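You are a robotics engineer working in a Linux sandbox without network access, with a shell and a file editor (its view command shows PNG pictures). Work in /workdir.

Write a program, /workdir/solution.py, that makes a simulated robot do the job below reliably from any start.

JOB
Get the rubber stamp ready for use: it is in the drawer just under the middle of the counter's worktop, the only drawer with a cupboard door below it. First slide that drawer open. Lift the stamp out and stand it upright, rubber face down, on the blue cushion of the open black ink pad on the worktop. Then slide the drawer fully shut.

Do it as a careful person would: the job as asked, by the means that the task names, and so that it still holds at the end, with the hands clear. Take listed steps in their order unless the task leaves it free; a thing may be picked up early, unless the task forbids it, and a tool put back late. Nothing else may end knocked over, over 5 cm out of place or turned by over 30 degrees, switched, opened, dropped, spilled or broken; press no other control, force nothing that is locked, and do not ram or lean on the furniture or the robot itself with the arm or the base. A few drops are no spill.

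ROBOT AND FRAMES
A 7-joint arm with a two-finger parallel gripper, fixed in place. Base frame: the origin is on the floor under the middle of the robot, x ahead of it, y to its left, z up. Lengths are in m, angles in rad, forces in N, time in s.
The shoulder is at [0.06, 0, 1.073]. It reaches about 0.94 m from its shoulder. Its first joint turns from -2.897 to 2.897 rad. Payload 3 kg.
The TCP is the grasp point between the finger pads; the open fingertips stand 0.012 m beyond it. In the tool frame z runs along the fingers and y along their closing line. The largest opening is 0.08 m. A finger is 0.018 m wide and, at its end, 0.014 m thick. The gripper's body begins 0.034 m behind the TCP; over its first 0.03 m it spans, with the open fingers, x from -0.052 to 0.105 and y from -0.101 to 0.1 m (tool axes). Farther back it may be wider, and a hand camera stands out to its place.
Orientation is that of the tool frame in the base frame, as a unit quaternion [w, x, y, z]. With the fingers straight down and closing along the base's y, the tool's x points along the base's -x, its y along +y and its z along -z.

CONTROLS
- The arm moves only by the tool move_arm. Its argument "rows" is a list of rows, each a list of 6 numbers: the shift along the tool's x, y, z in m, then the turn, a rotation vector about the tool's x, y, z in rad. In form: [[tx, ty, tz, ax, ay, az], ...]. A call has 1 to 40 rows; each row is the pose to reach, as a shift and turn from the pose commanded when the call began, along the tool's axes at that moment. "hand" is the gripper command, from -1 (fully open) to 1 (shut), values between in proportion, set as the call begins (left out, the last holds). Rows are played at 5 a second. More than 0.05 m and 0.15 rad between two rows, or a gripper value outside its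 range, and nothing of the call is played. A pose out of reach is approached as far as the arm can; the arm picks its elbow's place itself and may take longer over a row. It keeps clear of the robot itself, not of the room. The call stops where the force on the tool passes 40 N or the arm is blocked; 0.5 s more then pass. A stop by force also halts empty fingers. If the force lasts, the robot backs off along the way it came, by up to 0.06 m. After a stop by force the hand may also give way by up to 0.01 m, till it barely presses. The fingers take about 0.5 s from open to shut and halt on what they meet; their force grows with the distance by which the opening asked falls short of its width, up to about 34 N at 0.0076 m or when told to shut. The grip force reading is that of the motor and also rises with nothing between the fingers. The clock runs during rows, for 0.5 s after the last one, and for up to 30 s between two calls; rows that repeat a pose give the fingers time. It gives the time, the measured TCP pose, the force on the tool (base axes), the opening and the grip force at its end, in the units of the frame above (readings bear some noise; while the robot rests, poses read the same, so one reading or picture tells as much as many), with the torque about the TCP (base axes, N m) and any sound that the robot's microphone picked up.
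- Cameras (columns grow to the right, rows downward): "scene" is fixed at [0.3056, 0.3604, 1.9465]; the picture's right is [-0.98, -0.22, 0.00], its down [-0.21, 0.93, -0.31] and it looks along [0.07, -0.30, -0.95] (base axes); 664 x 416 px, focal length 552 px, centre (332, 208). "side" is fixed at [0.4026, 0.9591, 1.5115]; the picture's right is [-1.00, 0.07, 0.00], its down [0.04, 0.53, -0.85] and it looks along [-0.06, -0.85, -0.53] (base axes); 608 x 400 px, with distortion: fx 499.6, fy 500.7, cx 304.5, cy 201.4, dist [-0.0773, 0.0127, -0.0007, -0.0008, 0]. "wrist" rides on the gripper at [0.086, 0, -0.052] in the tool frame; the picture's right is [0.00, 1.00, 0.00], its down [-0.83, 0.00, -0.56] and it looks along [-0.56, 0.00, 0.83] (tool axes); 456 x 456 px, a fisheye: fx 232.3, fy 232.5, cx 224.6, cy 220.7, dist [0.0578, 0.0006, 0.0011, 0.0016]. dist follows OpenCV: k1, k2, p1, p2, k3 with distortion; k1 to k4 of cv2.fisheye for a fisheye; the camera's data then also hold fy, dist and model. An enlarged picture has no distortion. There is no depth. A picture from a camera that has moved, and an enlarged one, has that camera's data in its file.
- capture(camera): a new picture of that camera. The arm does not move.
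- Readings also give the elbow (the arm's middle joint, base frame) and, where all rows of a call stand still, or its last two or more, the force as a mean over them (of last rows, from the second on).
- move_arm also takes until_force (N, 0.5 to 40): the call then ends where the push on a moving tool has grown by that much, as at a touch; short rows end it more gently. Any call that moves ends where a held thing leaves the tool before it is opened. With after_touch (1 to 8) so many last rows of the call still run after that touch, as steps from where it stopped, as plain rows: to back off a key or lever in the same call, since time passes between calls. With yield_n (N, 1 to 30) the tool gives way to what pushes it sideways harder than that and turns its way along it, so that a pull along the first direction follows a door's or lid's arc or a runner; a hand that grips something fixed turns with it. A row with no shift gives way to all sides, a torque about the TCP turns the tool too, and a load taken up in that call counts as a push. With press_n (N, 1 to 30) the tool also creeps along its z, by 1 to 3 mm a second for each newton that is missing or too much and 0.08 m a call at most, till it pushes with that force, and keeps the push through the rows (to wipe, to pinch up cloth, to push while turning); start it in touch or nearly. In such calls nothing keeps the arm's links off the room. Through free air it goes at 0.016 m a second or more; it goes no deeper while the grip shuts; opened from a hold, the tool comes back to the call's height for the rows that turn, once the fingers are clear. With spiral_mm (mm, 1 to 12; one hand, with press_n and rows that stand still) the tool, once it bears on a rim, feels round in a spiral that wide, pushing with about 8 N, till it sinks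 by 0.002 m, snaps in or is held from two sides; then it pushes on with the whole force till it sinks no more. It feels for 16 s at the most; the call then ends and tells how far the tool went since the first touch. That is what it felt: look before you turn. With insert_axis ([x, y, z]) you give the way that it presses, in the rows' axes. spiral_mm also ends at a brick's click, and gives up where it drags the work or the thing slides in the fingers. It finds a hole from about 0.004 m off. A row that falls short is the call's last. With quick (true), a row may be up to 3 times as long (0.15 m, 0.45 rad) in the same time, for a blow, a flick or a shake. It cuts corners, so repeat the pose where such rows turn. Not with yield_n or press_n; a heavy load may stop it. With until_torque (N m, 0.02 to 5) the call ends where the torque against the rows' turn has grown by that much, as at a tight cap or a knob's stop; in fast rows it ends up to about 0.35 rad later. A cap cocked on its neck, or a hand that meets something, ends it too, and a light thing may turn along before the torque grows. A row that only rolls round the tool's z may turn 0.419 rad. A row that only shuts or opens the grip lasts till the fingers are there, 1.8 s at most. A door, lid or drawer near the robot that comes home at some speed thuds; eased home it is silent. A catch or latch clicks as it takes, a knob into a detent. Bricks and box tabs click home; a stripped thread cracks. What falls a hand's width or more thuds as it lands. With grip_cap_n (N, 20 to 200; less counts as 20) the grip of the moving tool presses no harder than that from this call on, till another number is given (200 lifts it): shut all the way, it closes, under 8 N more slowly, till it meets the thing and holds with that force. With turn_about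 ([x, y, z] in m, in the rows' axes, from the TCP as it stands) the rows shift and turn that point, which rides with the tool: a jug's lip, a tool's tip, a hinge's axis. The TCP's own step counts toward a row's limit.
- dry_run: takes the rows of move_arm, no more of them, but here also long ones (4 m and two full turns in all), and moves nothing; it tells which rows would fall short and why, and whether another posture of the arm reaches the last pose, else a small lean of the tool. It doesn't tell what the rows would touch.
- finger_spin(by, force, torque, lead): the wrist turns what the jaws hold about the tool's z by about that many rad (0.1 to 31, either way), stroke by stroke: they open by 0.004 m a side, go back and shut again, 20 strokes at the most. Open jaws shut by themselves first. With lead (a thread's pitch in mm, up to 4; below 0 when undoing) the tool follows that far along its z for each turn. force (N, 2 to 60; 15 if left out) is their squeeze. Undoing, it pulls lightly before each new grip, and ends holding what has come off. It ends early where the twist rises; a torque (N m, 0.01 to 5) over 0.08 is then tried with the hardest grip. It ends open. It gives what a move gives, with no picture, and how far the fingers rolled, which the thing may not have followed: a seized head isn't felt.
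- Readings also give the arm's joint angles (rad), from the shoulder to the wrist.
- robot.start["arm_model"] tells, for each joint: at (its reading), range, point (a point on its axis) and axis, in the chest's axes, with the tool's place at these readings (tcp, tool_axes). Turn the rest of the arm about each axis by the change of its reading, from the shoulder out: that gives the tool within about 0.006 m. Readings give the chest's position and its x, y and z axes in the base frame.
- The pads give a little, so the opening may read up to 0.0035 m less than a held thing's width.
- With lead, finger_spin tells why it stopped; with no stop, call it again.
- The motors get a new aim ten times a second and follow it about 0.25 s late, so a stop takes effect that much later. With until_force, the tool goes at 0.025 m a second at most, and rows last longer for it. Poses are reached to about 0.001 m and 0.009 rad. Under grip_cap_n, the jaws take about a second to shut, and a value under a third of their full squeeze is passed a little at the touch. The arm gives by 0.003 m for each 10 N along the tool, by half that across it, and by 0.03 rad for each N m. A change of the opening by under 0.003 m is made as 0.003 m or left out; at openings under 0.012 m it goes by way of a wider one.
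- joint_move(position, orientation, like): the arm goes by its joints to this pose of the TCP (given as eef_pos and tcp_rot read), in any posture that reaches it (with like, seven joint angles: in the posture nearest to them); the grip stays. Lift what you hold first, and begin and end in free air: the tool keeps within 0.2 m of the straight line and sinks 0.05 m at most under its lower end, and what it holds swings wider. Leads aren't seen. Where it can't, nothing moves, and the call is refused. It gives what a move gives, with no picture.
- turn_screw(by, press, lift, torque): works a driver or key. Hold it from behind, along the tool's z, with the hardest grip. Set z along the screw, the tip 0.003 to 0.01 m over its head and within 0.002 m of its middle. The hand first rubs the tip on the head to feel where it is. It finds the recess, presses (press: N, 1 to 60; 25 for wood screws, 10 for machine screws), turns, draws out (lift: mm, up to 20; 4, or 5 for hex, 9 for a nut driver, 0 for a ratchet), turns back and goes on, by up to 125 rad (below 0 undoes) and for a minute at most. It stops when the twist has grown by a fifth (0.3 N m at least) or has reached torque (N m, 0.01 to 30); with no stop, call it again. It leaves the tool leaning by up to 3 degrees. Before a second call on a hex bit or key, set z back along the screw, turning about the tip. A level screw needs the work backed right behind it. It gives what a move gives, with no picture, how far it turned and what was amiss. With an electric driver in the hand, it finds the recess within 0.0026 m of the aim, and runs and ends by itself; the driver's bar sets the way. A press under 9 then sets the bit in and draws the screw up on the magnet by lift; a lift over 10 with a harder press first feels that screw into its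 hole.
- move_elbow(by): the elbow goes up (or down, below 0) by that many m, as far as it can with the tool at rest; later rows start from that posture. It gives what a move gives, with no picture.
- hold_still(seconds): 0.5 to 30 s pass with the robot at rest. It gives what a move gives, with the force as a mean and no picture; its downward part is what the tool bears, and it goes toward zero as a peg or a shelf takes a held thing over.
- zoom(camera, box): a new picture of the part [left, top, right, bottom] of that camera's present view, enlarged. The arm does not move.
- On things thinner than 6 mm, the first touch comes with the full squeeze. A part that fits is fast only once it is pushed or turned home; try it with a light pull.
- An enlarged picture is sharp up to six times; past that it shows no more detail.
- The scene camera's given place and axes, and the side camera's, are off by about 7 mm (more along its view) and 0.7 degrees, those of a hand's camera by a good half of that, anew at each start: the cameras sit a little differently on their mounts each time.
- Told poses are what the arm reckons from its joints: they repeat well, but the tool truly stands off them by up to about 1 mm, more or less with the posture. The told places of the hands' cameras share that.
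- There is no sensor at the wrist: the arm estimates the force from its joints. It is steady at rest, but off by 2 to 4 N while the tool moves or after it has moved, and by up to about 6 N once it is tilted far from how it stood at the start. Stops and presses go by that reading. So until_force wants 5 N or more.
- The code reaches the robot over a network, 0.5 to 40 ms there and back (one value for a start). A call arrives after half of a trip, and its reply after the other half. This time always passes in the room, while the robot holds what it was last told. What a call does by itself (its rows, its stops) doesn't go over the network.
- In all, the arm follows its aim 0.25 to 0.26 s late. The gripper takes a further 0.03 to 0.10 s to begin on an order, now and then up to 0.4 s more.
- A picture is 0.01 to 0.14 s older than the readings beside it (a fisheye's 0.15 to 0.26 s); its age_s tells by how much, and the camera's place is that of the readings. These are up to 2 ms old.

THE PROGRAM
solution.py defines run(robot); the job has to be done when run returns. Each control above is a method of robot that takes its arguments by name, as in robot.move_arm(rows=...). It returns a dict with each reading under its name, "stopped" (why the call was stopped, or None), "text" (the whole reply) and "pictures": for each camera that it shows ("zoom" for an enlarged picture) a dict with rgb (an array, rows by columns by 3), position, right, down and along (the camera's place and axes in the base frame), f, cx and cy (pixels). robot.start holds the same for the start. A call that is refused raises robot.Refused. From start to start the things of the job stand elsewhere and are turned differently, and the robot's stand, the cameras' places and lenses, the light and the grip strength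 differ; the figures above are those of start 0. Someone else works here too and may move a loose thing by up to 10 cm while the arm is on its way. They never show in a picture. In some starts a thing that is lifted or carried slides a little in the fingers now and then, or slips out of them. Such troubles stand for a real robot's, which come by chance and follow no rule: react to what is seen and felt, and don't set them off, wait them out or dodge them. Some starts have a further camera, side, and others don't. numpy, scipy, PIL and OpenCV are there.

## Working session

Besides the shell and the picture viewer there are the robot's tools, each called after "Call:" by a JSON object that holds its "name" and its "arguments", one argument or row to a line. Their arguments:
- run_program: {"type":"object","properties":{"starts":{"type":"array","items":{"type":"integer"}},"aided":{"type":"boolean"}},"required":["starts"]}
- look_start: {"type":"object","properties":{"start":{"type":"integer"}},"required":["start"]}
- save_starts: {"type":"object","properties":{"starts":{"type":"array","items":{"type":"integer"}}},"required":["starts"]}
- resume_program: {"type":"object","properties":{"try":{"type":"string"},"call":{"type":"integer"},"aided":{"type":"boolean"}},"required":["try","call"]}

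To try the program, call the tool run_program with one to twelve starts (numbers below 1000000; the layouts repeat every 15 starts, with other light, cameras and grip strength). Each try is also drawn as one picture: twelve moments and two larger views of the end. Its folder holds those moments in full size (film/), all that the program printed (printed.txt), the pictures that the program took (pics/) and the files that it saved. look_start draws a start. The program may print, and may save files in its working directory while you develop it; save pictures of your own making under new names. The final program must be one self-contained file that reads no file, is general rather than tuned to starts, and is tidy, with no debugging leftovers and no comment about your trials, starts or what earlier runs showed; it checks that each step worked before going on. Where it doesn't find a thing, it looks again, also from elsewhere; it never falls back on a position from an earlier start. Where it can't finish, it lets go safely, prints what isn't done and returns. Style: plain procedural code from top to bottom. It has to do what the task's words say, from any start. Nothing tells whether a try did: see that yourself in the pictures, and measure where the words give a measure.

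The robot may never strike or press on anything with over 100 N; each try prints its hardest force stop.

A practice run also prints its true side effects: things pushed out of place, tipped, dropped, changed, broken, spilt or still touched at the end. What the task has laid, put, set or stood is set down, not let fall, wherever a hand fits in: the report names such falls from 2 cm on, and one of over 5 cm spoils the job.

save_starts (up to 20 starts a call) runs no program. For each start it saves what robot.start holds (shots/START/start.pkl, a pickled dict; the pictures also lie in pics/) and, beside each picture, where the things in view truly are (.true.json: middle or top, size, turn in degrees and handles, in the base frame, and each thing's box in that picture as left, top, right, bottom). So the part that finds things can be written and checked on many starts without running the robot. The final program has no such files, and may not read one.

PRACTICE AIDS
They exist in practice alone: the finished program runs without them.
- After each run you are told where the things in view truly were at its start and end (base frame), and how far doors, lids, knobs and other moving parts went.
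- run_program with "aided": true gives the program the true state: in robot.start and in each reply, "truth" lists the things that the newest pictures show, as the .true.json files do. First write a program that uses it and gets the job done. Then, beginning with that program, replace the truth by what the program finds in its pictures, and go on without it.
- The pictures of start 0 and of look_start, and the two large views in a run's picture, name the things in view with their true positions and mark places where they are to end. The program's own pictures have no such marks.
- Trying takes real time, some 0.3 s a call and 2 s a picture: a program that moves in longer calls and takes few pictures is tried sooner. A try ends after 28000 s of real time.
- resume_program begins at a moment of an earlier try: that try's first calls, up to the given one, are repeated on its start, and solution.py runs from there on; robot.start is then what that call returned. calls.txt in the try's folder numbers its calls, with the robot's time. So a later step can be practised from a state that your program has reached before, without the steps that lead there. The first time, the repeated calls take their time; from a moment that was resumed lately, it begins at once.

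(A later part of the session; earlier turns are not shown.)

View /workdir/runs/014_start6/film.png

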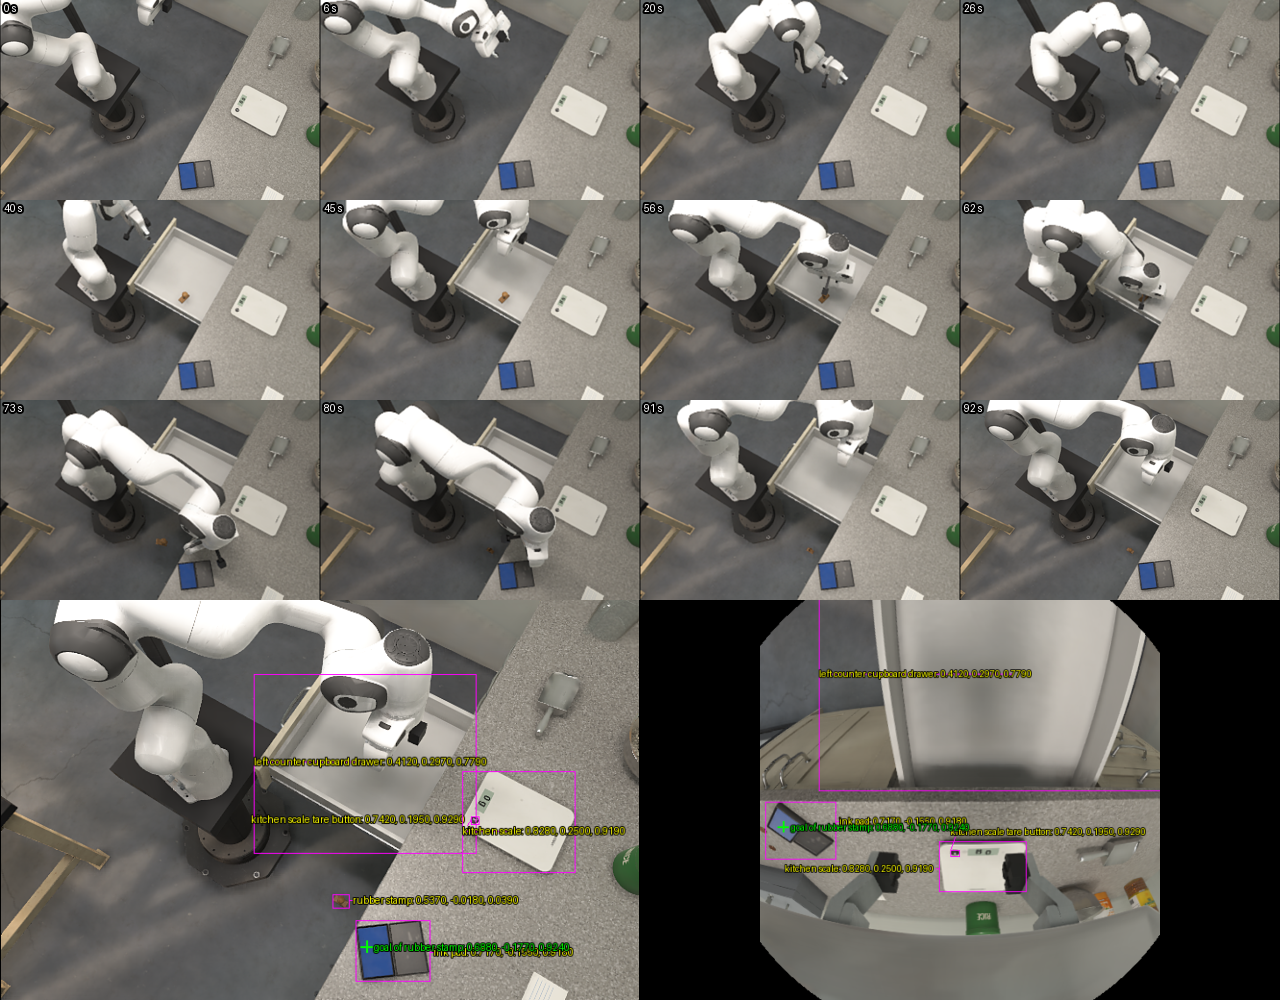

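```bash
cd /workdir && wc -l src/*.py mine/dbg.py && cat src/10_head.py mine/dbg.py src/20_model.py src/30_move.py
```

```text
   75 src/10_head.py
  127 src/20_model.py
   82 src/30_move.py
  162 src/40_see.py
  123 src/45_things.py
  108 src/50_plan.py
  102 src/60_drawer.py
  196 src/70_stamp.py
   17 src/90_run.py
   26 mine/dbg.py
 1018 total
"""Open the middle drawer, stand the rubber stamp on the ink pad's cushion, shut the drawer."""
from itertools import product
from types import SimpleNamespace

import cv2
import numpy as np
from scipy import ndimage
from scipy.optimize import least_squares
from scipy.spatial.transform import Rotation
from scipy.special import expit

UP = np.array([0.0, 0.0, 1.0])

# The counter, in m. Its frame has the origin on the floor under the middle of the shut drawer's
# handle, u pointing into the counter, v to the left and z up.
WORKTOP_Z = 0.910
EDGE_U = -0.002
HANDLE_Z = 0.796
FRONT_U = 0.040
PLINTH_Z = 0.155
DRAWER_FLOOR_Z = 0.759
DRAWER_HALF_WIDTH = 0.204
DRAWER_TRAVEL = 0.465

# The ink pad's cushion, and the stamp, whose frame is on its rubber face with x along the block.
CUSHION_Z = 0.924
CUSHION_SIZE = np.array([0.102, 0.064])
RUBBER_HALF = np.array([0.029, 0.014])
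BLOCK_MIDDLE, BLOCK_HALF = 0.0105 * UP, np.array([0.030, 0.0138, 0.0056])
STEM_Z = np.linspace(0.02, 0.0597, 12)
STEM_RADII = np.interp(STEM_Z, [0.02, 0.034, 0.05, 0.0597], [0.0084, 0.0066, 0.0116, 0.0155])
KNOB, STAMP_MIDDLE = 0.061 * UP, 0.034 * UP

CARRY_Z = 1.025
RESTING_U = -0.16
REGRIP_AT = 0.15
STAND = np.array([[-0.2, -0.13, 0.68], [0.160, 0.214, 0.74]])


class Setback(Exception):
    """A step didn't work out."""


# ---------------------------------------------------------------- geometry

def unit(a):
    return a / np.linalg.norm(a, axis=-1, keepdims=True)


def turn(vector):
    return Rotation.from_rotvec(vector).as_matrix()


def turn_between(first, second):
    """Rotation vector, in base axes, that takes the first orientation to the second."""
    return Rotation.from_matrix(second @ np.swapaxes(first, -1, -2)).as_rotvec()


def pointing(azimuth, tilt=0.0):
    """Fingers down, camera looking toward the azimuth, fingers then tilted toward it."""
    return turn(azimuth * UP) @ turn([0.0, np.pi - tilt, 0.0])


def to_base(job, u, v, z):
    return job.origin + job.axes @ [u, v, z]


def to_counter(job, points):
    return (points - job.origin) @ job.axes


def heading(direction):
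    return np.arctan2(direction[..., 1], direction[..., 0])


np.set_printoptions(precision=3, suppress=True, linewidth=250)
def log(*a):
    out = []
    for x in a:
        if isinstance(x, dict) and "eef_pos" in x:
            extra = [l for l in x["text"].split("\n") if l.split(":")[0] not in ("time_s", "eef_pos", "tcp_rot", "contact_force", "moment", "finger_gap", "grasp_force", "joint angles", "elbow", "chest position", "chest axes", "mean force") and not l.startswith("joints allow")]
            out.append(f'-> t={x["time_s"]} {x["eef_pos"]} F={x["contact_force"]} gap={x["finger_gap"]} q={x["joint angles"]} {x["stopped"] or ""} {extra or ""}')
        elif isinstance(x, float): out.append("%.4f" % x)
        else: out.append(str(x))
    open("log.txt", "a").write(" ".join(out) + "\n")



def truth_log(job, tag, stamp=None, cushion=None):
    st = job.robot.start
    if "truth" not in st: return
    if tag == "find the drawer":
        d = [t for t in st["truth"] if "drawer" in t["name"] and "axis" in t][0]
        log("TRUE counter", 1000 * to_counter(job, np.array(d["handles"][0]))[:2], np.degrees(heading(-np.array(d["axis"]) @ job.axes)))
    if tag in ("round", "gripped", "down"):
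        for t in job.robot.capture(camera="wrist")["truth"]:
            if "stamp" in t["name"]:
                log("TRUE", tag, t["centre"], t["handles"], t["yaw"], t["tilt"], t["size"], "knob in tool", 1000 * (t["handles"][0] - job.pose[0]) @ job.pose[1])
            if "pad" in t["name"] and "top" in t:
                log("TRUE pad", t["top"], t["yaw"], cushion)

# ---------------------------------------------------------------- arm model and clearance

def forward(job, q):
    """Tool places, tool axes, joint points and joint axes for rows of joint angles."""
    model = job.robot.start["arm_model"]
    chest = np.array(job.robot.start["chest position"])
    rot, shift = np.tile(np.eye(3), (len(q), 1, 1)), np.zeros((len(q), 3))
    points, axes = [], []
    for i, (point, axis) in enumerate(zip(chest + model["point"], np.array(model["axis"]))):
        points.append(rot @ point + shift)
        axes.append(rot @ axis)
        rot = rot @ turn((q[:, i:i + 1] - model["at"][i]) * axis)
        shift = points[-1] - rot @ point
    tool = rot @ np.transpose(model["tool_axes"])
    return rot @ (chest + model["tcp"]) + shift, tool, np.stack(points, 1), np.stack(axes, 1)


def inverse(job, q, place, rot, steps, centring=0.0):
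    """Joint angles near q that reach the poses, and which of them do."""
    low, high = np.transpose(job.robot.start["arm_model"]["range"])
    for step in range(steps):
        at, tool, points, axes = forward(job, q)
        error = np.hstack([place - at, 0.3 * turn_between(tool, rot)])
        jac_t = np.concatenate([np.cross(axes, at[:, None] - points), 0.3 * axes], 2)
        jac = jac_t.transpose(0, 2, 1)
        pull = -((2 * q - high - low) / (high - low)) ** 3 * centring * (step < steps - 4)
        wanted = error[:, :, None] - jac @ pull[:, :, None]
        change = pull + (jac_t @ np.linalg.solve(jac @ jac_t + 1e-4 * np.eye(6), wanted))[:, :, 0]
        change /= np.maximum(1, np.abs(change).max(1, keepdims=True) / 0.4)
        q = np.clip(q + change, low, high)
    return q, np.linalg.norm(error, axis=1) < 0.002


def hand_outline():
    """Points on the edges of the gripper's body, cameras and open fingers, in the tool frame."""
    body = product([-0.019, 0.019], np.linspace(-0.101, 0.101, 15), [-0.034, -0.058, -0.083, -0.108])
    sensor = product([-0.052], [-0.017, 0, 0.017], [-0.045, -0.063, -0.082])
    camera = [(x, y, z) for x, z in [(0.074, -0.06), (0.096, -0.048), (0.109, -0.07), (0.09, -0.084)]
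              for y in (-0.015, 0.015)]
    boss = product([-0.025, 0.025], [-0.09, -0.065], [-0.13, -0.15])
    fingers = [(0, side * y, z) for side in (-1, 1) for y, z in [(0.044, -0.008), (0.056, -0.025)]]
    return np.array([*body, *sensor, *camera, *boss, *fingers])


def box_distance(points, boxes):
    boxes = np.array(boxes, float)
    outside = [np.maximum(np.maximum(low - points, points - high), 0) for low, high in boxes]
    return np.sqrt(np.min([np.einsum("...i,...i", d, d) for d in outside], 0))


def furniture(opening):
    """Boxes, in the counter's frame, of the worktop with its flat things, the cabinet and the drawer."""
    front, side = FRONT_U - opening, DRAWER_HALF_WIDTH
    return [
        [(EDGE_U, -2, 0.87), (1, 2, WORKTOP_Z)],
        [(0.08, -2, 0.87), (1, 2, CUSHION_Z)],
        [(0, -2, 0), (1, -0.38, 0.87)], [(0, 0.38, 0), (1, 2, 0.87)],
        [(FRONT_U, -2, 0), (1, -side, 0.87)], [(FRONT_U, side, 0), (1, 2, 0.87)],
        [(FRONT_U, -side, 0), (1, side, 0.72)],
        [(front, -side, 0.72), (1, side, DRAWER_FLOOR_Z)],
        [(front, -side - 0.016, 0.72), (1, -side, 0.845)],
        [(front, side, 0.72), (1, side + 0.016, 0.845)],
        [(front, -0.238, 0.72), (front + 0.027, 0.238, 0.868)]]


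def clearance(job, q, opening):
    """Least distance of the hand and arm from the furniture and from the robot's own stand."""
    at, tool, points, axes = forward(job, q)
    elbow, wrist, along, across = points[:, 3], points[:, 4], axes[:, 4], axes[:, 5]
    balls = [(at - back * tool[:, :, 2], 0.046) for back in (0.13, 0.17, 0.21, 0.25)]
    balls += [(wrist + side * across, 0.057) for side in (0.0, 0.04, 0.08)]
    balls += [(wrist + 0.085 * across - back * along, 0.045) for back in (0.07, 0.14)]
    balls += [(wrist - 0.21 * along, 0.068), (wrist - 0.28 * along, 0.068), (elbow, 0.11)]
    hand = at[:, None] + hand_outline() @ tool.transpose(0, 2, 1)
    parts = np.concatenate([np.stack([centre for centre, _ in balls], 1), hand], 1)
    radii = np.r_[[radius for _, radius in balls], np.zeros(hand.shape[1])]
    own = [STAND, [(-0.19, 0.145, 0.7), (-0.14, 0.195, 2.0)]]
    room = np.minimum(box_distance(to_counter(job, parts), furniture(opening)), box_distance(parts, own))
    trunk = box_distance(parts, [[(0.02, 0, 0.74), (0.06, 0, 1.07)]]) - 0.1
    return (np.minimum(room, trunk) - radii).min(1)


def follow(job, q, places, rots, openings):
    """The merit of each path (waypoints along axis 1) when it is begun in the posture q.

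    The merit runs from 0 (cannot be done) to 1 (ample room in the joints and around the arm)."""
    low, high = np.transpose(job.robot.start["arm_model"]["range"])
    q, merit = q.copy(), np.ones(len(q))
    for k, opening in enumerate(np.broadcast_to(openings, places.shape[1])):
        live = np.flatnonzero(merit > 0)
        if len(live) == 0:
            break
        new, reached = inverse(job, q[live], places[live, k], rots[live, k], 5)
        slack = np.minimum(new - low, high - new).min(1)
        merits = [merit[live], reached & (np.abs(new - q[live]).max(1) < 0.5),
                  (slack - 0.08) / 0.3, (new[:, 3] - 0.6) / 0.4,
                  (clearance(job, new, opening) - 0.003) / 0.025]
        q[live], merit[live] = new, np.min(merits, 0).clip(0)
    return merit


def rate_paths(job, places, rots, openings):
    """For each path, the best posture to begin it in, and its merit."""
    wrists = [(0, 1.0, 0.5), (0, 1.0, -2.2), (-1.6, 1.3, 1.0), (-1.6, 1.3, -2.0), (1.6, 1.3, -0.8)]
    path = np.repeat(np.arange(len(places)), len(wrists))
    q = np.zeros((len(path), 7)) + [0, 0.4, 0, 2.0, 0, 0, 0]
    q[:, 0] = heading(places[path, 0] - job.shoulder)
    q[:, 4:] = np.tile(wrists, (len(places), 1))
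    q, reached = inverse(job, q, places[path, 0], rots[path, 0], 30, centring=0.15)
    merit, live = np.zeros(len(q)), reached & (q[:, 1] > -1.0)
    merit[live] = follow(job, q[live], places[path[live]], rots[path[live]], openings)
    ease = np.abs(q[:, 2]) + np.abs(q[:, 4])
    best = (merit * (1 - 0.02 * ease)).reshape(len(places), -1).argmax(1)
    best += np.arange(len(places)) * len(wrists)
    return q[best], merit[best]


def fill_in(corners, counts):
    """Waypoints (places, rots) that run through the corner poses, so many to each leg."""
    places, rots = [corners[0][0]], [corners[0][1]]
    for (p0, r0), (p1, r1), count in zip(corners, corners[1:], counts):
        for part in np.arange(1, count + 1) / count:
            places.append(p0 + part * (p1 - p0))
            rots.append(turn(part * turn_between(r0, r1)) @ r0)
    return np.array(places), np.array(rots)


# ---------------------------------------------------------------- moving

def measured_pose(job):
    w, x, y, z = job.reading["tcp_rot"]
    return np.array(job.reading["eef_pos"]), Rotation.from_quat([x, y, z, w]).as_matrix()


def note(job, reply, aim=None):
    """Keep the newest readings and the pose that the next rows are counted from."""
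    job.reading = reply
    job.pose = measured_pose(job)
    arrived = aim is not None and not reply["stopped"] and np.linalg.norm(job.pose[0] - aim[0]) < 0.006
    if arrived and np.linalg.norm(job.pose[0] - aim[0]) < 0.002:
        job.pose = aim
    return arrived


def as_rows(job, places, rots):
    place, rot = job.pose
    return np.hstack([(places - place) @ rot, Rotation.from_matrix(rot.T @ rots).as_rotvec()]).tolist()


def go(job, place, rot=None, step=0.03, **options):
    """Move the tool along a straight line; tells whether it arrived."""
    rot = job.pose[1] if rot is None else rot
    size = max(np.linalg.norm(place - job.pose[0]) / step, np.linalg.norm(turn_between(job.pose[1], rot)) / 0.1)
    places, rots = fill_in([job.pose, (place, rot)], [int(size) + 1])
    for i in range(1, len(places), 40):
        part = places[i:i + 40], rots[i:i + 40]
        reply = job.robot.move_arm(rows=as_rows(job, *part), **options)
        log("go", part[0][-1], options, reply)  #DBG
        if not note(job, reply, (part[0][-1], part[1][-1])):
            return False
    return True


def go_through(job, corners, step=0.03):
    for place, rot in corners:
        if not go(job, place, rot, step):
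            raise Setback(job.reading["stopped"] or "the arm fell short of a pose")


def set_jaws(job, gap, **options):
    """Drive the jaws to that opening (0 grips) and give the opening that they come to."""
    reply = job.robot.move_arm(rows=[[0.0] * 6] * 3, hand=1 - gap / 0.04, **options)
    log("jaws", gap, options, reply)  #DBG
    note(job, reply, job.pose)
    return reply["finger_gap"]


def swing_to(job, posture):
    """Take the empty hand to a posture by the joints, over a raised posture where that is safer."""
    now = np.array(job.reading["joint angles"])
    routes = []
    for part, lean, unfold in [(0.5, 0, 0), *product((0.2, 0.5, 0.8), (0.15, 0.35, 0), (0, 0.25, 0.5))]:
        via = now + part * (posture - now) - [0, lean, 0, unfold, 0, 0, 0]
        path = np.vstack([np.linspace(now, via, 13)[1:], np.linspace(via, posture, 13)[1:]])
        routes.append((min(clearance(job, path, job.opening)[1:-2].min(), 0.04) - 0.01 * (lean + unfold), path))
    room, path = max(routes, key=lambda route: route[0])
    log("swing", room, posture)  #DBG
    if room < 0.0:
        raise Setback("no clear way for the arm")
    far = np.abs(posture - now).max() > 1.0
    for q in path[5::6] if far else path[11::12]:
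        place, rot, _, _ = forward(job, q[None])
        x, y, z, w = Rotation.from_matrix(rot[0]).as_quat()
        reply = job.robot.joint_move(position=place[0].tolist(), orientation=[w, x, y, z], like=q.tolist())
        log("jm", place[0], q, reply)  #DBG
        note(job, reply)
        if reply["stopped"]:
            raise Setback(reply["stopped"])


def view_from(job, poses):
    """Take the empty hand to the first of these poses that it reaches with room to spare, if any."""
    places, rots = (np.array(part)[:, None] for part in zip(*poses))
    postures, merits = rate_paths(job, places, rots, job.opening)
    if merits.max() > 0.3:
        swing_to(job, postures[np.argmax(merits > 0.3)])
    return merits.max() > 0.3
```

```bash
cd /workdir && cat src/40_see.py src/45_things.py
```

```text
# ---------------------------------------------------------------- pictures

def project(picture, points):
    """Columns and rows of points in a picture; those that it cannot show come out negative."""
    x, y, z = np.moveaxis((points - picture["position"]) @ picture["axes"], -1, 0)
    k = picture.get("dist", np.zeros(5))
    if picture.get("model") == "fisheye":
        radius = np.hypot(x, y) + 1e-9
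        angle = np.arctan2(radius, z)
        scale, shown = angle * np.polyval([*k[3::-1], 1], angle ** 2) / radius, angle < 1.0
    else:
        shown = np.hypot(x, y) < 1.5 * z
        z = np.where(shown, z, 1)
        scale = np.polyval([k[4], k[1], k[0], 1], (x * x + y * y) / z ** 2) / z
    columns = picture["cx"] + picture["f"] * x * scale
    rows = picture["cy"] + picture.get("fy", picture["f"]) * y * scale
    return np.where(shown, columns, -9).astype(np.float32), np.where(shown, rows, -9).astype(np.float32)


def pixel_rays(picture):
    """The direction, in base axes, in which each pixel looks."""
    lens = np.array([[picture["f"], 0, picture["cx"]], [0, picture.get("fy", picture["f"]), picture["cy"]], [0, 0, 1]])
    undistort = cv2.fisheye.undistortPoints if picture.get("model") == "fisheye" else cv2.undistortPoints
    pixels = np.indices(picture["rgb"].shape[:2], float)[::-1].reshape(2, -1).T.copy()
    flat = undistort(pixels[:, None], lens, np.array(picture.get("dist", np.zeros(5)), float))[:, 0]
    return unit(np.column_stack([flat, np.ones(len(flat))]) @ picture["axes"].T).reshape(picture["rgb"].shape)


def sample(picture, image, points):
    """Values of an image at an array of points in the room; NaN where the picture doesn't show them."""
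    pixels = project(picture, points.reshape(len(points), -1, 3))
    return cv2.remap(image, *pixels, cv2.INTER_LINEAR, borderValue=np.nan).reshape(points.shape[:-1])


def grid(origin, first, second, first_steps, second_steps):
    return origin + first_steps[:, None, None] * first + second_steps[None, :, None] * second


def prepare(job, picture, on_hand):
    """The picture with its rays, and with the logarithm of its colours wherever the hand isn't in the way."""
    picture = dict(picture, axes=np.column_stack([picture["right"], picture["down"], picture["along"]]))
    picture["rays"] = pixel_rays(picture)
    picture["log"] = np.log(picture["rgb"].astype(np.float32) + 6)
    if on_hand:
        place, rot = measured_pose(job)
        picture["position"] = picture["position"] + rot @ job.camera_shift
        eye, rays = (picture["position"] - place) @ rot, picture["rays"] @ rot
        _, y, z = np.moveaxis(eye + rays * (0.009 - eye[0]) / np.minimum(rays[..., :1], -1e-3), -1, 0)
        outward = np.abs(y) - job.reading["finger_gap"] / 2
        fingers = (z < 0.013) & (outward > -0.12 * np.abs(y)) & (outward < 0.016 + np.maximum(-z, 0))
        picture["log"][fingers | (z < -0.028) | (picture["rays"] @ picture["along"] < np.cos(1.0))] = np.nan
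    return picture


def look(job, camera="wrist"):
    return prepare(job, job.robot.capture(camera=camera)["pictures"][camera], camera == "wrist")


def tint(picture, weights):
    """A contrast between the colours, counted from what is usual in the picture."""
    contrast = picture["log"] @ np.float32(weights)
    return contrast - np.nanmedian(contrast)


def brightness(picture):
    return picture["log"].mean(2)


def yellowness(picture):
    return picture["log"] @ np.float32([0.4, 0.6, -1])


def calibrate_wrist(job, picture):
    """Find how far the wrist camera sits off its given place, from the outline of the black pads."""
    corners = np.array([(9, 3, 10), (9, 8, 10), (9, 8, -4.3), (-9, 8, -4.3), (-9, 3, -4.3)]) / 1000
    corners[:, 1] += job.reading["finger_gap"] / 2
    edge = np.concatenate([np.linspace(a, b, 14)[2:-2] for a, b in zip(corners, corners[1:])])
    outward = 0.0008 * np.repeat([(0, 0, 1), (0, 1, 0), (0, 1, 0), (-1, 0, 0)], 10, 0)
    sides = [np.vstack([side, side * [1, -1, 1]]) for side in (edge + outward, edge - outward)]
    place, rot = measured_pose(job)
    picture = prepare(job, picture, False)
    light = cv2.GaussianBlur(brightness(picture), (0, 0), 0.8)
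    shift = np.zeros(3)
    for step, count in (0.001, 14), (0.00025, 4):
        shifts = shift + step * np.array(list(product(range(-count, count + 1), repeat=3)))
        outside, inside = (sample(picture, light, place + (side - shifts[:, None]) @ rot.T) for side in sides)
        fits = np.tanh((outside - inside) / 0.6).mean(1)
        shift = shifts[fits.argmax()]
    log("calib", shift, float(fits.max()))  #DBG
    if fits.max() > 0.6:
        job.camera_shift = shift


# ---------------------------------------------------------------- finding the counter

def strongest_edge(pictures, headings, distances):
    """Heading and distance of the worktop's edge that best fit the long level lines of the counter."""
    width = max(1.2, 0.003 / (distances[1] - distances[0]))
    along = np.arange(-1.0, 1.0, 0.01)
    votes = np.zeros((len(headings), len(distances)))
    for picture in pictures:
        bright, yellow = (cv2.GaussianBlur(image, (3, 3), 0) for image in (brightness(picture), yellowness(picture)))
        lines = [(EDGE_U, WORKTOP_Z, bright / 0.1), (EDGE_U, 0.87, -yellow / 0.04), (FRONT_U, PLINTH_Z, yellow / 0.16)]
        for (u, z, image), (i, angle) in product(lines, enumerate(headings)):
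            inward, left, _ = turn(angle * UP).T
            strip = sample(picture, image, grid((u - EDGE_U) * inward + z * UP, inward, left, distances, along))
            rise = 2.5 * width * ndimage.gaussian_filter1d(strip, width, axis=0, order=1, truncate=2.5)
            votes[i] += np.nansum(np.tanh(rise), 1)
    i, j = np.unravel_index(votes.argmax(), votes.shape)
    return headings[i], distances[j]


def place_counter(job, pictures, near):
    """Set the counter's frame on the worktop's edge, abreast of a point; the last picture has the last word."""
    angle, distance = strongest_edge(pictures, np.radians(np.arange(-180, 180, 1.5)), np.arange(0.2, 1.0, 0.008))
    angle, distance = strongest_edge(pictures[-1:], angle + np.radians(np.arange(-2.5, 2.5, 0.1)),
                                     distance + np.arange(-0.03, 0.03, 0.001))
    job.axes = turn(angle * UP)
    job.origin = job.axes @ [distance - EDGE_U, near @ job.axes[:, 1], 0]


def see_handle(job, picture):
    """Where along the counter a top drawer's handle has no other drawer's below it, or None."""
    rgb = cv2.GaussianBlur(picture["rgb"], (0, 0), 0.7)
    standing_out = np.log(rgb + np.float32(6)) - np.log(cv2.medianBlur(rgb, 21) + np.float32(6))
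    chrome = np.abs(standing_out.mean(2)) + 3 * np.abs(standing_out @ np.float32([0.4, 0.6, -1]))
    chrome = np.tanh(cv2.dilate(chrome, np.ones((3, 3))) / 0.4) + 0 * brightness(picture)
    bar = [(0.006 + 0.125 * abs(v), v, 0) for v in np.linspace(-0.075, 0.075, 15)]
    posts = [(u, v, 0) for u in np.linspace(0.016, 0.04, 4) for v in (-0.081, 0.081)]
    beyond = [(u, side * v, 0) for u, v, side in product((0.012, 0.03), np.linspace(0.105, 0.15, 4), (-1, 1))]
    vs, zs = np.arange(-0.9, 0.9, 0.003), np.r_[HANDLE_Z, np.arange(0.48, 0.7, 0.006)]
    middles = grid(job.origin, job.axes[:, 1], UP, vs, zs)[:, :, None]
    bar, posts, beyond = (sample(picture, chrome, middles + part @ job.axes.T).mean(2)
                          for part in map(np.array, (bar, posts, beyond)))
    handles = (bar + posts) / 2 - beyond
    merit = np.nan_to_num(handles[:, 0] - ndimage.maximum_filter1d(np.nan_to_num(handles[:, 1:]).max(1), 15))
    log("handle", vs[merit.argmax()], float(merit.max()), float(merit[np.abs(vs - vs[merit.argmax()]) > 0.1].max()))  #DBG
    return vs[merit.argmax()] if merit.max() > 0.17 else None


def find_drawer(job):
    """Look at the counter's front from place to place, till the handle is seen twice at one spot."""
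    pictures = [prepare(job, picture, camera == "wrist") for camera, picture in job.robot.start["pictures"].items()]
    place_counter(job, pictures, job.pose[0])
    sidesteps, seen = [0.25, -0.5, 0.75, -1.0, 0.5, 0.0], False
    while sidesteps:
        stances = [(u, v + side * shift, tilt) for shift, side, (u, v, tilt) in product(
            (0, 0.1, 0.2, 0.3), (1, -1), [(-0.25, 0, 0.65), (-0.18, 0, 0.55)])]
        view_from(job, [(to_base(job, u, v, 1.07), job.axes @ pointing(0, tilt)) for u, v, tilt in stances])
        pictures.append(look(job))
        place_counter(job, pictures, job.origin)
        v = see_handle(job, pictures[-1])
        confirmed = seen and v is not None and abs(v) < 0.02
        sidestep = sidesteps.pop(0) if seen or v is None else 0.0
        job.origin = to_base(job, 0, sidestep if v is None else v, 0)
        log("counter", job.origin, np.degrees(heading(job.axes[:, 0])))  #DBG
        if confirmed:
            return
        seen = v is not None
    raise Setback("the drawer's handle is nowhere to be seen")


# ---------------------------------------------------------------- finding the cushion and the stamp

def match_rectangle(evidence, step, yaws):
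    """Best cell, yaw and merit for a cushion in a map of +1 (blue), -1 (not blue) and 0 (hidden)."""
    reach = np.arange(-int(0.074 / step), int(0.074 / step) + 1) * step
    cells, best = grid(0, *np.eye(3)[:2], reach, reach), (None, 0, -1)
    for yaw in yaws:
        outside = (np.abs(cells @ turn(yaw * UP))[..., :2] - CUSHION_SIZE / 2).max(2)
        inside, rim = np.clip(0.5 - outside / step, 0, 1), np.clip(0.5 - (outside - 0.009) / step, 0, 1)
        kernel = (2 * inside - rim) / rim.sum()
        agreeing = cv2.filter2D(evidence, -1, kernel, borderType=cv2.BORDER_CONSTANT)
        known = cv2.filter2D(np.abs(evidence), -1, np.abs(kernel), borderType=cv2.BORDER_CONSTANT)
        blue = cv2.filter2D(evidence.clip(0), -1, inside / inside.sum(), borderType=cv2.BORDER_CONSTANT)
        merit = (agreeing + 0.1) / (known + 0.1) * np.minimum(blue / 0.25, 1) + 0.02 * blue
        if merit.max() > best[2]:
            best = np.unravel_index(merit.argmax(), merit.shape), yaw, merit.max()
    return best


def see_cushion(job, picture):
    """The middle and yaw of a blue rectangle of the cushion's size on the worktop, or None."""
    evidence = np.clip((tint(picture, [-1, 0, 1]) - 0.3) / 0.08, -1, 1)
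    covered = cv2.dilate(np.uint8(wood(picture) > 0.5), np.ones((5, 5)))
    for outline in cv2.findContours(covered, cv2.RETR_EXTERNAL, cv2.CHAIN_APPROX_SIMPLE)[0]:
        cv2.fillConvexPoly(covered, cv2.convexHull(outline), 1)
    evidence[(covered > 0) & (evidence < 0)] = 0
    middle, yaw = to_base(job, 0.3, -0.1, CUSHION_Z), 0.0
    for step, half_u, half_v, turns in (0.004, 0.36, 0.9, range(-90, 90, 6)), (0.001, 0.085, 0.085, range(-6, 7)):
        points = grid(middle, *job.axes.T[:2], np.arange(-half_u, half_u, step), np.arange(-half_v, half_v, step))
        cell, yaw, merit = match_rectangle(np.nan_to_num(sample(picture, evidence, points)), step, yaw + np.radians(turns))
        middle = points[cell]
    log("cushion", middle, np.degrees(yaw + heading(job.axes[:, 0])), float(merit))  #DBG
    return (middle, yaw + heading(job.axes[:, 0])) if merit > 0.82 else None


def wood(picture):
    """How surely each pixel has the orange-brown of the stamp, from 0 to 1."""
    return np.clip((tint(picture, [1, -0.7, -0.3]) - 0.1) / 0.12, 0, 1)


def silhouette(picture, rays, stamp, blur):
    """How fully the stamp, at this pose, would cover each of the rays."""
    eye, rays = (picture["position"] - stamp[0]) @ stamp[1], rays @ stamp[1]
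    balls = np.outer(STEM_Z, UP) - eye
    stem = np.sqrt(np.abs((balls ** 2).sum(1) - (rays @ balls.T) ** 2)) - STEM_RADII
    normals = unit(np.cross(rays[:, None], np.eye(3)) + 1e-9)
    block = np.abs(normals @ (BLOCK_MIDDLE - eye)) - np.abs(normals) @ BLOCK_HALF
    return expit(-np.minimum(stem.min(1), block.max(1)) / blur)


def rays_around(job, picture, middle):
    """Rays that pass near a point unhindered, how much wood each shows, and their spacing there."""
    distance = np.linalg.norm(middle - picture["position"])
    stride = max(int(0.002 * picture["f"] / distance), 1)
    rays, shown = picture["rays"][::stride, ::stride], wood(picture)[::stride, ::stride]
    near = np.linalg.norm(rays - unit(middle - picture["position"]), axis=2) < 0.065 / distance
    rays, shown = rays[near], shown[near]
    on_the_way = picture["position"] + rays[:, None] * np.linspace(0, distance, 40)[:, None]
    blocked = box_distance(to_counter(job, on_the_way), furniture(job.opening)) < 0.002
    free = ~(blocked & (on_the_way[..., 2] > middle[2] + 0.02)).any(1) & np.isfinite(shown)
    return rays[free], shown[free], stride * distance / picture["f"]


def fit_stamp(picture, view, guess, slack):
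    """The pose near the guess that best covers the wood in view, and the share that overlaps.

    slack tells by how much the knob may be off along x, y, z, and the stamp turned about them."""
    rays, shown, spacing = view

    def pose(change):
        rot = turn(change[3:] * slack[3:]) @ guess[1]
        return guess[0] + guess[1] @ KNOB + change[:3] * slack[:3] - rot @ KNOB, rot

    def misfit(change, blur):
        return np.r_[(silhouette(picture, rays, pose(change), blur) - shown) * spacing / 0.003, change]

    change = np.zeros(6)
    for blur in 0.002, 0.3 * spacing:
        change = least_squares(misfit, change, args=(blur,), ftol=1e-3, max_nfev=20).x
    cover = silhouette(picture, rays, pose(change), 0.3 * spacing)
    least = 0.0009 / spacing ** 2
    return pose(change), np.minimum(cover, shown).sum() / max(np.maximum(cover, shown).sum(), least)


def resting(rot, middle, level):
    """The pose of the stamp, turned like this, that rests on a level under the given middle."""
    lowest = min(rot[2] @ BLOCK_MIDDLE - np.abs(rot[2]) @ BLOCK_HALF - 0.002, rot[2] @ KNOB - STEM_RADII[-1], 0)
    return np.r_[(middle - rot @ STAMP_MIDDLE)[:2], level - lowest], rot


def may_rest_at(job, point, level, near):
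    u, v, _ = to_counter(job, point)
    if level > DRAWER_FLOOR_Z:
        return near is not None and u > EDGE_U and np.linalg.norm((point - near)[:2]) < 0.3
    return FRONT_U + 0.027 < u + job.opening < 0.5 and abs(v) < DRAWER_HALF_WIDTH


def see_stamp(job, picture, near=None):
    """The pose of the stamp, standing or lying, in the drawer or on the worktop near a point, or None."""
    labels, count = ndimage.label(cv2.dilate(np.uint8(wood(picture) > 0.5), np.ones((3, 3))))
    sizes = np.bincount(labels.ravel())
    postures = [np.eye(3), turn([np.pi / 2, 0, 0]), turn([0, np.radians(109), 0])]
    found, best = None, 0.7
    for label, level in product(np.argsort(-sizes[1:])[:12] + 1, (DRAWER_FLOOR_Z, WORKTOP_Z, CUSHION_Z)):
        ray = unit(picture["rays"][labels == label].mean(0))
        reach = lambda z: (z - picture["position"][2]) / min(ray[2], -0.05)
        middle = picture["position"] + ray * reach(level + 0.025)
        area = sizes[label] * (reach(level + 0.025) / picture["f"]) ** 2
        if not (may_rest_at(job, middle, level, near) and 0.0008 < area < 0.008):
            continue
        view = rays_around(job, picture, middle)
        slack = np.array([0.02, 0.02, 0.0003, 0.005, 0.005, 1] if level == DRAWER_FLOOR_Z else [0.02, 0.02, 0.002, 0.04, 0.04, 1])
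        for posture in postures:
            height = (resting(posture, middle, level)[0] + posture @ STAMP_MIDDLE)[2]
            guesses = [resting(turn(yaw * UP) @ posture, picture["position"] + ray * reach(height), level)
                       for yaw in np.radians(range(0, 360, 15))]
            guess = min(guesses, key=lambda g: np.abs(silhouette(picture, view[0], g, 0.002) - view[1]).sum())
            pose, overlap = fit_stamp(picture, view, guess, slack)
            log("  fit", label, level, pose[0] + pose[1] @ KNOB, pose[1][:, 2], overlap)  #DBG
            if overlap > best:
                found, best = pose, overlap
    log("stamp", found and found[0] + found[1] @ KNOB, found and found[1][:, 2], found and np.degrees(heading(found[1][:, 0])), float(best))  #DBG
    return found
```

```bash
cd /workdir && cat src/50_plan.py src/60_drawer.py
```

```text
# ---------------------------------------------------------------- planning the stamp's moves

def upright(stamp):
    return stamp[1][2, 2] > 0.95


def way_down(job, place, rot):
    """Corner poses from carrying height down to a pose, keeping off the worktop's edge."""
    near = place - 0.04 * rot[:, 2]
    u, v, z = to_counter(job, near)
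    if place[2] < WORKTOP_Z:
        u = min(u, EDGE_U - 0.09)
    return [(to_base(job, u, v, max(z, CARRY_Z)), rot), (near, rot), (place, rot)]


def way_across(job, start, end):
    """Corner poses of a carry that stays over the drawer and the worktop."""
    (u0, v0, _), (u1, v1, _) = to_counter(job, start[0]), to_counter(job, end[0])
    gate = (start[0] + end[0]) / 2
    if (u0 < EDGE_U + 0.04) != (u1 < EDGE_U + 0.04) and max(abs(v0), abs(v1)) > DRAWER_HALF_WIDTH:
        gate = to_base(job, EDGE_U + 0.06, np.clip((v0 + v1) / 2, -0.12, 0.12), gate[2])
    return [(gate, turn(turn_between(start[1], end[1]) / 2) @ start[1]), end]


def grip_pose(stamp, grasp):
    return stamp[0] + stamp[1] @ grasp.place, stamp[1] @ grasp.rot


def grasp_between(stamp, tool, width):
    """A grasp is the tool's pose in the stamp's frame, with the width between the fingers."""
    return SimpleNamespace(place=(tool[0] - stamp[0]) @ stamp[1], rot=stamp[1].T @ tool[1], width=width)


def grasps_on(job, stamp):
    """Grasps on the knob and, if the stamp lies, across the ends of its block, each with a cost."""
    place, rot = stamp
    knob = place + rot @ KNOB
    if upright(stamp):
        holds = [(knob, job.axes @ turn(yaw * UP)[:, 1], 0.03, 0) for yaw in np.radians(range(0, 180, 15))]
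        tilts = 0, 20, 35, 45, 52, -20, -35, -50, -65
    else:
        ends = [place + rot @ (BLOCK_MIDDLE + [x, 0, 0]) for x in (-0.022, 0.022)]
        holds = [(knob, unit(np.cross(rot[:, 2], UP)), 0.03, 0)]
        holds += [(end, rot[:, 2], 0.017, 0.2) for end in ends if end[2] > knob[2] - 0.004]
        tilts = 0, 15, 25, 33, -20, -38, -45, -52
    for (point, closing, width, cost), side, tilt in product(holds, (1, -1), tilts):
        down = unit(closing * closing[2] - UP)
        tool = np.column_stack([np.cross(side * closing, down), side * closing, down]) @ turn([0, -np.radians(tilt), 0])
        yield grasp_between(stamp, (point + 0.002 * (UP - tool[:, 2]), tool), width), cost


def awkwardness(tool):
    """A hand that points down, or leans with its camera low, sees best what it holds."""
    return 0.3 * np.arccos(-tool[2, 2].clip(-1, 1)) + 0.1 * (tool[2, 0] > 0.1)


def plan_move(job, stamp, targets):
    """The best way to take the stamp to one of the target poses with a single grasp, or None."""
    options = []
    for (grasp, cost), target in product(grasps_on(job, stamp), targets):
        pick, put = grip_pose(stamp, grasp), grip_pose(target, grasp)
        if put[1][2, 2] > -0.2 or abs(put[1][2, 1]) > 0.4:
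            continue
        down, lower = way_down(job, *pick), way_down(job, *put)
        corners = down + down[1::-1] + way_across(job, down[0], lower[0]) + lower[1:]
        cost += awkwardness(put[1]) + 0.05 * np.linalg.norm(turn_between(pick[1], put[1]))
        options.append((grasp, target, cost, *fill_in(corners, [4, 1, 1, 4, 6, 6, 2, 1])))
    if not options:
        return None
    grasps, ends, costs, places, rots = zip(*options)
    postures, merits = rate_paths(job, np.array(places), np.array(rots), job.opening)
    best = np.argmax(np.where(merits > 0, merits - costs, -9))
    if merits[best] == 0:
        return None
    return SimpleNamespace(grasp=grasps[best], target=ends[best], posture=postures[best],
                           worth=merits[best] - costs[best])


def cushion_targets(cushion):
    place, yaw = cushion
    return [(place, turn((yaw + half) * UP)) for half in (0, np.pi)]


def drawer_targets(job, rot, step):
    """The stamp at rest in the open part of the drawer, turned from rot by steps of so many degrees."""
    middle = to_base(job, RESTING_U, 0, 0)
    return [resting(turn(yaw * UP) @ rot, middle, DRAWER_FLOOR_Z) for yaw in np.radians(range(0, 360, step))]


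def next_move(job, stamp, cushion):
    """Straight to the cushion where that is easy; else to a better stand in the drawer first."""
    direct = plan_move(job, stamp, cushion_targets(cushion))
    at_rest = upright(stamp) and np.linalg.norm(stamp[0] - to_base(job, RESTING_U, 0, DRAWER_FLOOR_Z)) < 0.05
    if direct and (direct.worth > 0.4 or at_rest or stamp[0][2] > WORKTOP_Z - 0.01):
        return direct
    if at_rest:
        raise Setback("the cushion is out of reach")
    stands = drawer_targets(job, np.eye(3), 60 if upright(stamp) else 15)
    move = plan_move(job, stamp, stands) or direct
    if not upright(stamp) and (move is None or move.worth < -0.1):
        easy = [pose for pose in drawer_targets(job, stamp[1], 45)
                if (later := plan_move(job, pose, stands)) and later.worth > (move.worth + 0.1 if move else -9)]
        move = plan_move(job, stamp, easy) or move
    if move is None:
        raise Setback("the stamp is out of reach")
    return move


# ---------------------------------------------------------------- the drawer

def handle_pose(job, opening, yaw, back=0.0):
    """Level hand with one finger over the bar and one under it; a yawed hand grips off centre."""
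    off = -0.05 * yaw if abs(yaw) > 0.4 else 0.0
    rot = job.axes @ turn(yaw * UP) @ turn([np.copysign(np.pi / 2, yaw), 0, 0]) @ pointing(0, np.pi / 2)
    return to_base(job, 0.125 * abs(off) - opening, off, job.bar_z) - back * rot[:, 2], rot


def widest_opening(job):
    """How far the drawer comes out before it nears its end stop or the robot's stand."""
    rim = np.array([(x, y, 0) for x in np.linspace(*STAND[:, 0], 40) for y in np.linspace(*STAND[:, 1], 40)])
    u, v, _ = to_counter(job, rim).T
    return min(DRAWER_TRAVEL, FRONT_U - 0.008 - u[np.abs(v) < 0.26].max(initial=-9))


def plan_pull(job):
    """The hand's yaw under the worktop and further out, the opening, and the posture to begin in."""
    side = -np.copysign(1, -to_counter(job, job.shoulder)[1])
    pairs = [(side * a, side * b) for a, b in product((0.01, 0.17, 0.35), (0.01, 0.17, 0.35, 0.6, 0.85, 1.05))]
    for opening in widest_opening(job) - np.arange(0, 0.2, 0.015):
        paths = []
        for first, second in pairs:
            end = handle_pose(job, opening, second, 0.03)
            corners = [handle_pose(job, 0, first, 0.1), handle_pose(job, 0, first),
                       handle_pose(job, REGRIP_AT, first), handle_pose(job, REGRIP_AT, second),
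                       handle_pose(job, opening, second), end, (end[0] + 0.08 * UP, end[1])]
            paths.append(fill_in(corners, [2, 3, 4, 6, 1, 2]))
        openings = np.interp(range(19), [2, 5, 9, 15], [0, REGRIP_AT, REGRIP_AT, opening])
        postures, merits = rate_paths(job, *map(np.array, zip(*paths)), openings)
        costs = [0.25 * (first != second) + 0.1 * abs(second) for first, second in pairs]
        best = np.argmax(np.where(merits > 0, merits - costs, -9))
        log("pull", opening, np.round(merits, 2), pairs[best], postures[best])  #DBG
        if merits[best] > 0.15:
            return *pairs[best], opening, postures[best]
    raise Setback("the drawer's handle is out of reach")


def take_handle(job, yaw):
    """From just in front of the bar, slide the fingers over it and shut them."""
    if not go(job, *handle_pose(job, job.opening, yaw), step=0.01, until_force=12):
        raise Setback("the hand met something at the handle")
    if not 0.007 < set_jaws(job, 0, yield_n=6) < 0.016:
        raise Setback("the fingers missed the handle")


def slide_drawer(job, opening):
    """Slide the held drawer, easing it into and out of motion so that nothing in it topples."""
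    start, first = job.pose[0], job.opening
    count = min(int(abs(opening - first) / 0.013) + 6, 40)
    parts = (1 - np.cos(np.pi * np.arange(1, count + 1) / count)) / 2
    places = start + np.outer(parts * (first - opening), job.axes[:, 0])
    reply = job.robot.move_arm(rows=as_rows(job, places, np.array([job.pose[1]] * count)), yield_n=8)
    log("slide", opening, reply)  #DBG
    note(job, reply)
    job.opening = first - (job.pose[0] - start) @ job.axes[:, 0]
    if reply["finger_gap"] < 0.007:
        raise Setback("the handle slipped out of the fingers")


def change_grip(job, yaw):
    set_jaws(job, 0.04)
    take_handle(job, yaw)


def leave_handle(job):
    set_jaws(job, 0.05)
    place, rot = job.pose
    go_through(job, [(place - (0.03 + 0.07 * (job.opening < 0.05)) * rot[:, 2], rot)])
    go_through(job, [(job.pose[0] + 0.08 * UP, rot)])


def open_drawer(job):
    first, second, opening, posture = plan_pull(job)
    swing_to(job, posture)
    set_jaws(job, 0.05)
    take_handle(job, first)
    if second != first:
        slide_drawer(job, REGRIP_AT)
        change_grip(job, second)
    slide_drawer(job, opening)
    leave_handle(job)
    job.yaws, job.handle_posture = (first, second), np.array(job.reading["joint angles"])


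def shut_drawer(job):
    first, second = job.yaws
    set_jaws(job, 0.05)
    swing_to(job, job.handle_posture)
    go_through(job, [handle_pose(job, job.opening, second, 0.03)])
    take_handle(job, second)
    if second != first:
        slide_drawer(job, REGRIP_AT)
        change_grip(job, first)
    slide_drawer(job, 0.008)
    start = job.pose[0]
    go(job, start + (job.opening + 0.008) * job.axes[:, 0], step=0.001, until_force=12)
    job.opening -= (job.pose[0] - start) @ job.axes[:, 0]
    log("shut", job.opening)  #DBG
    leave_handle(job)
```

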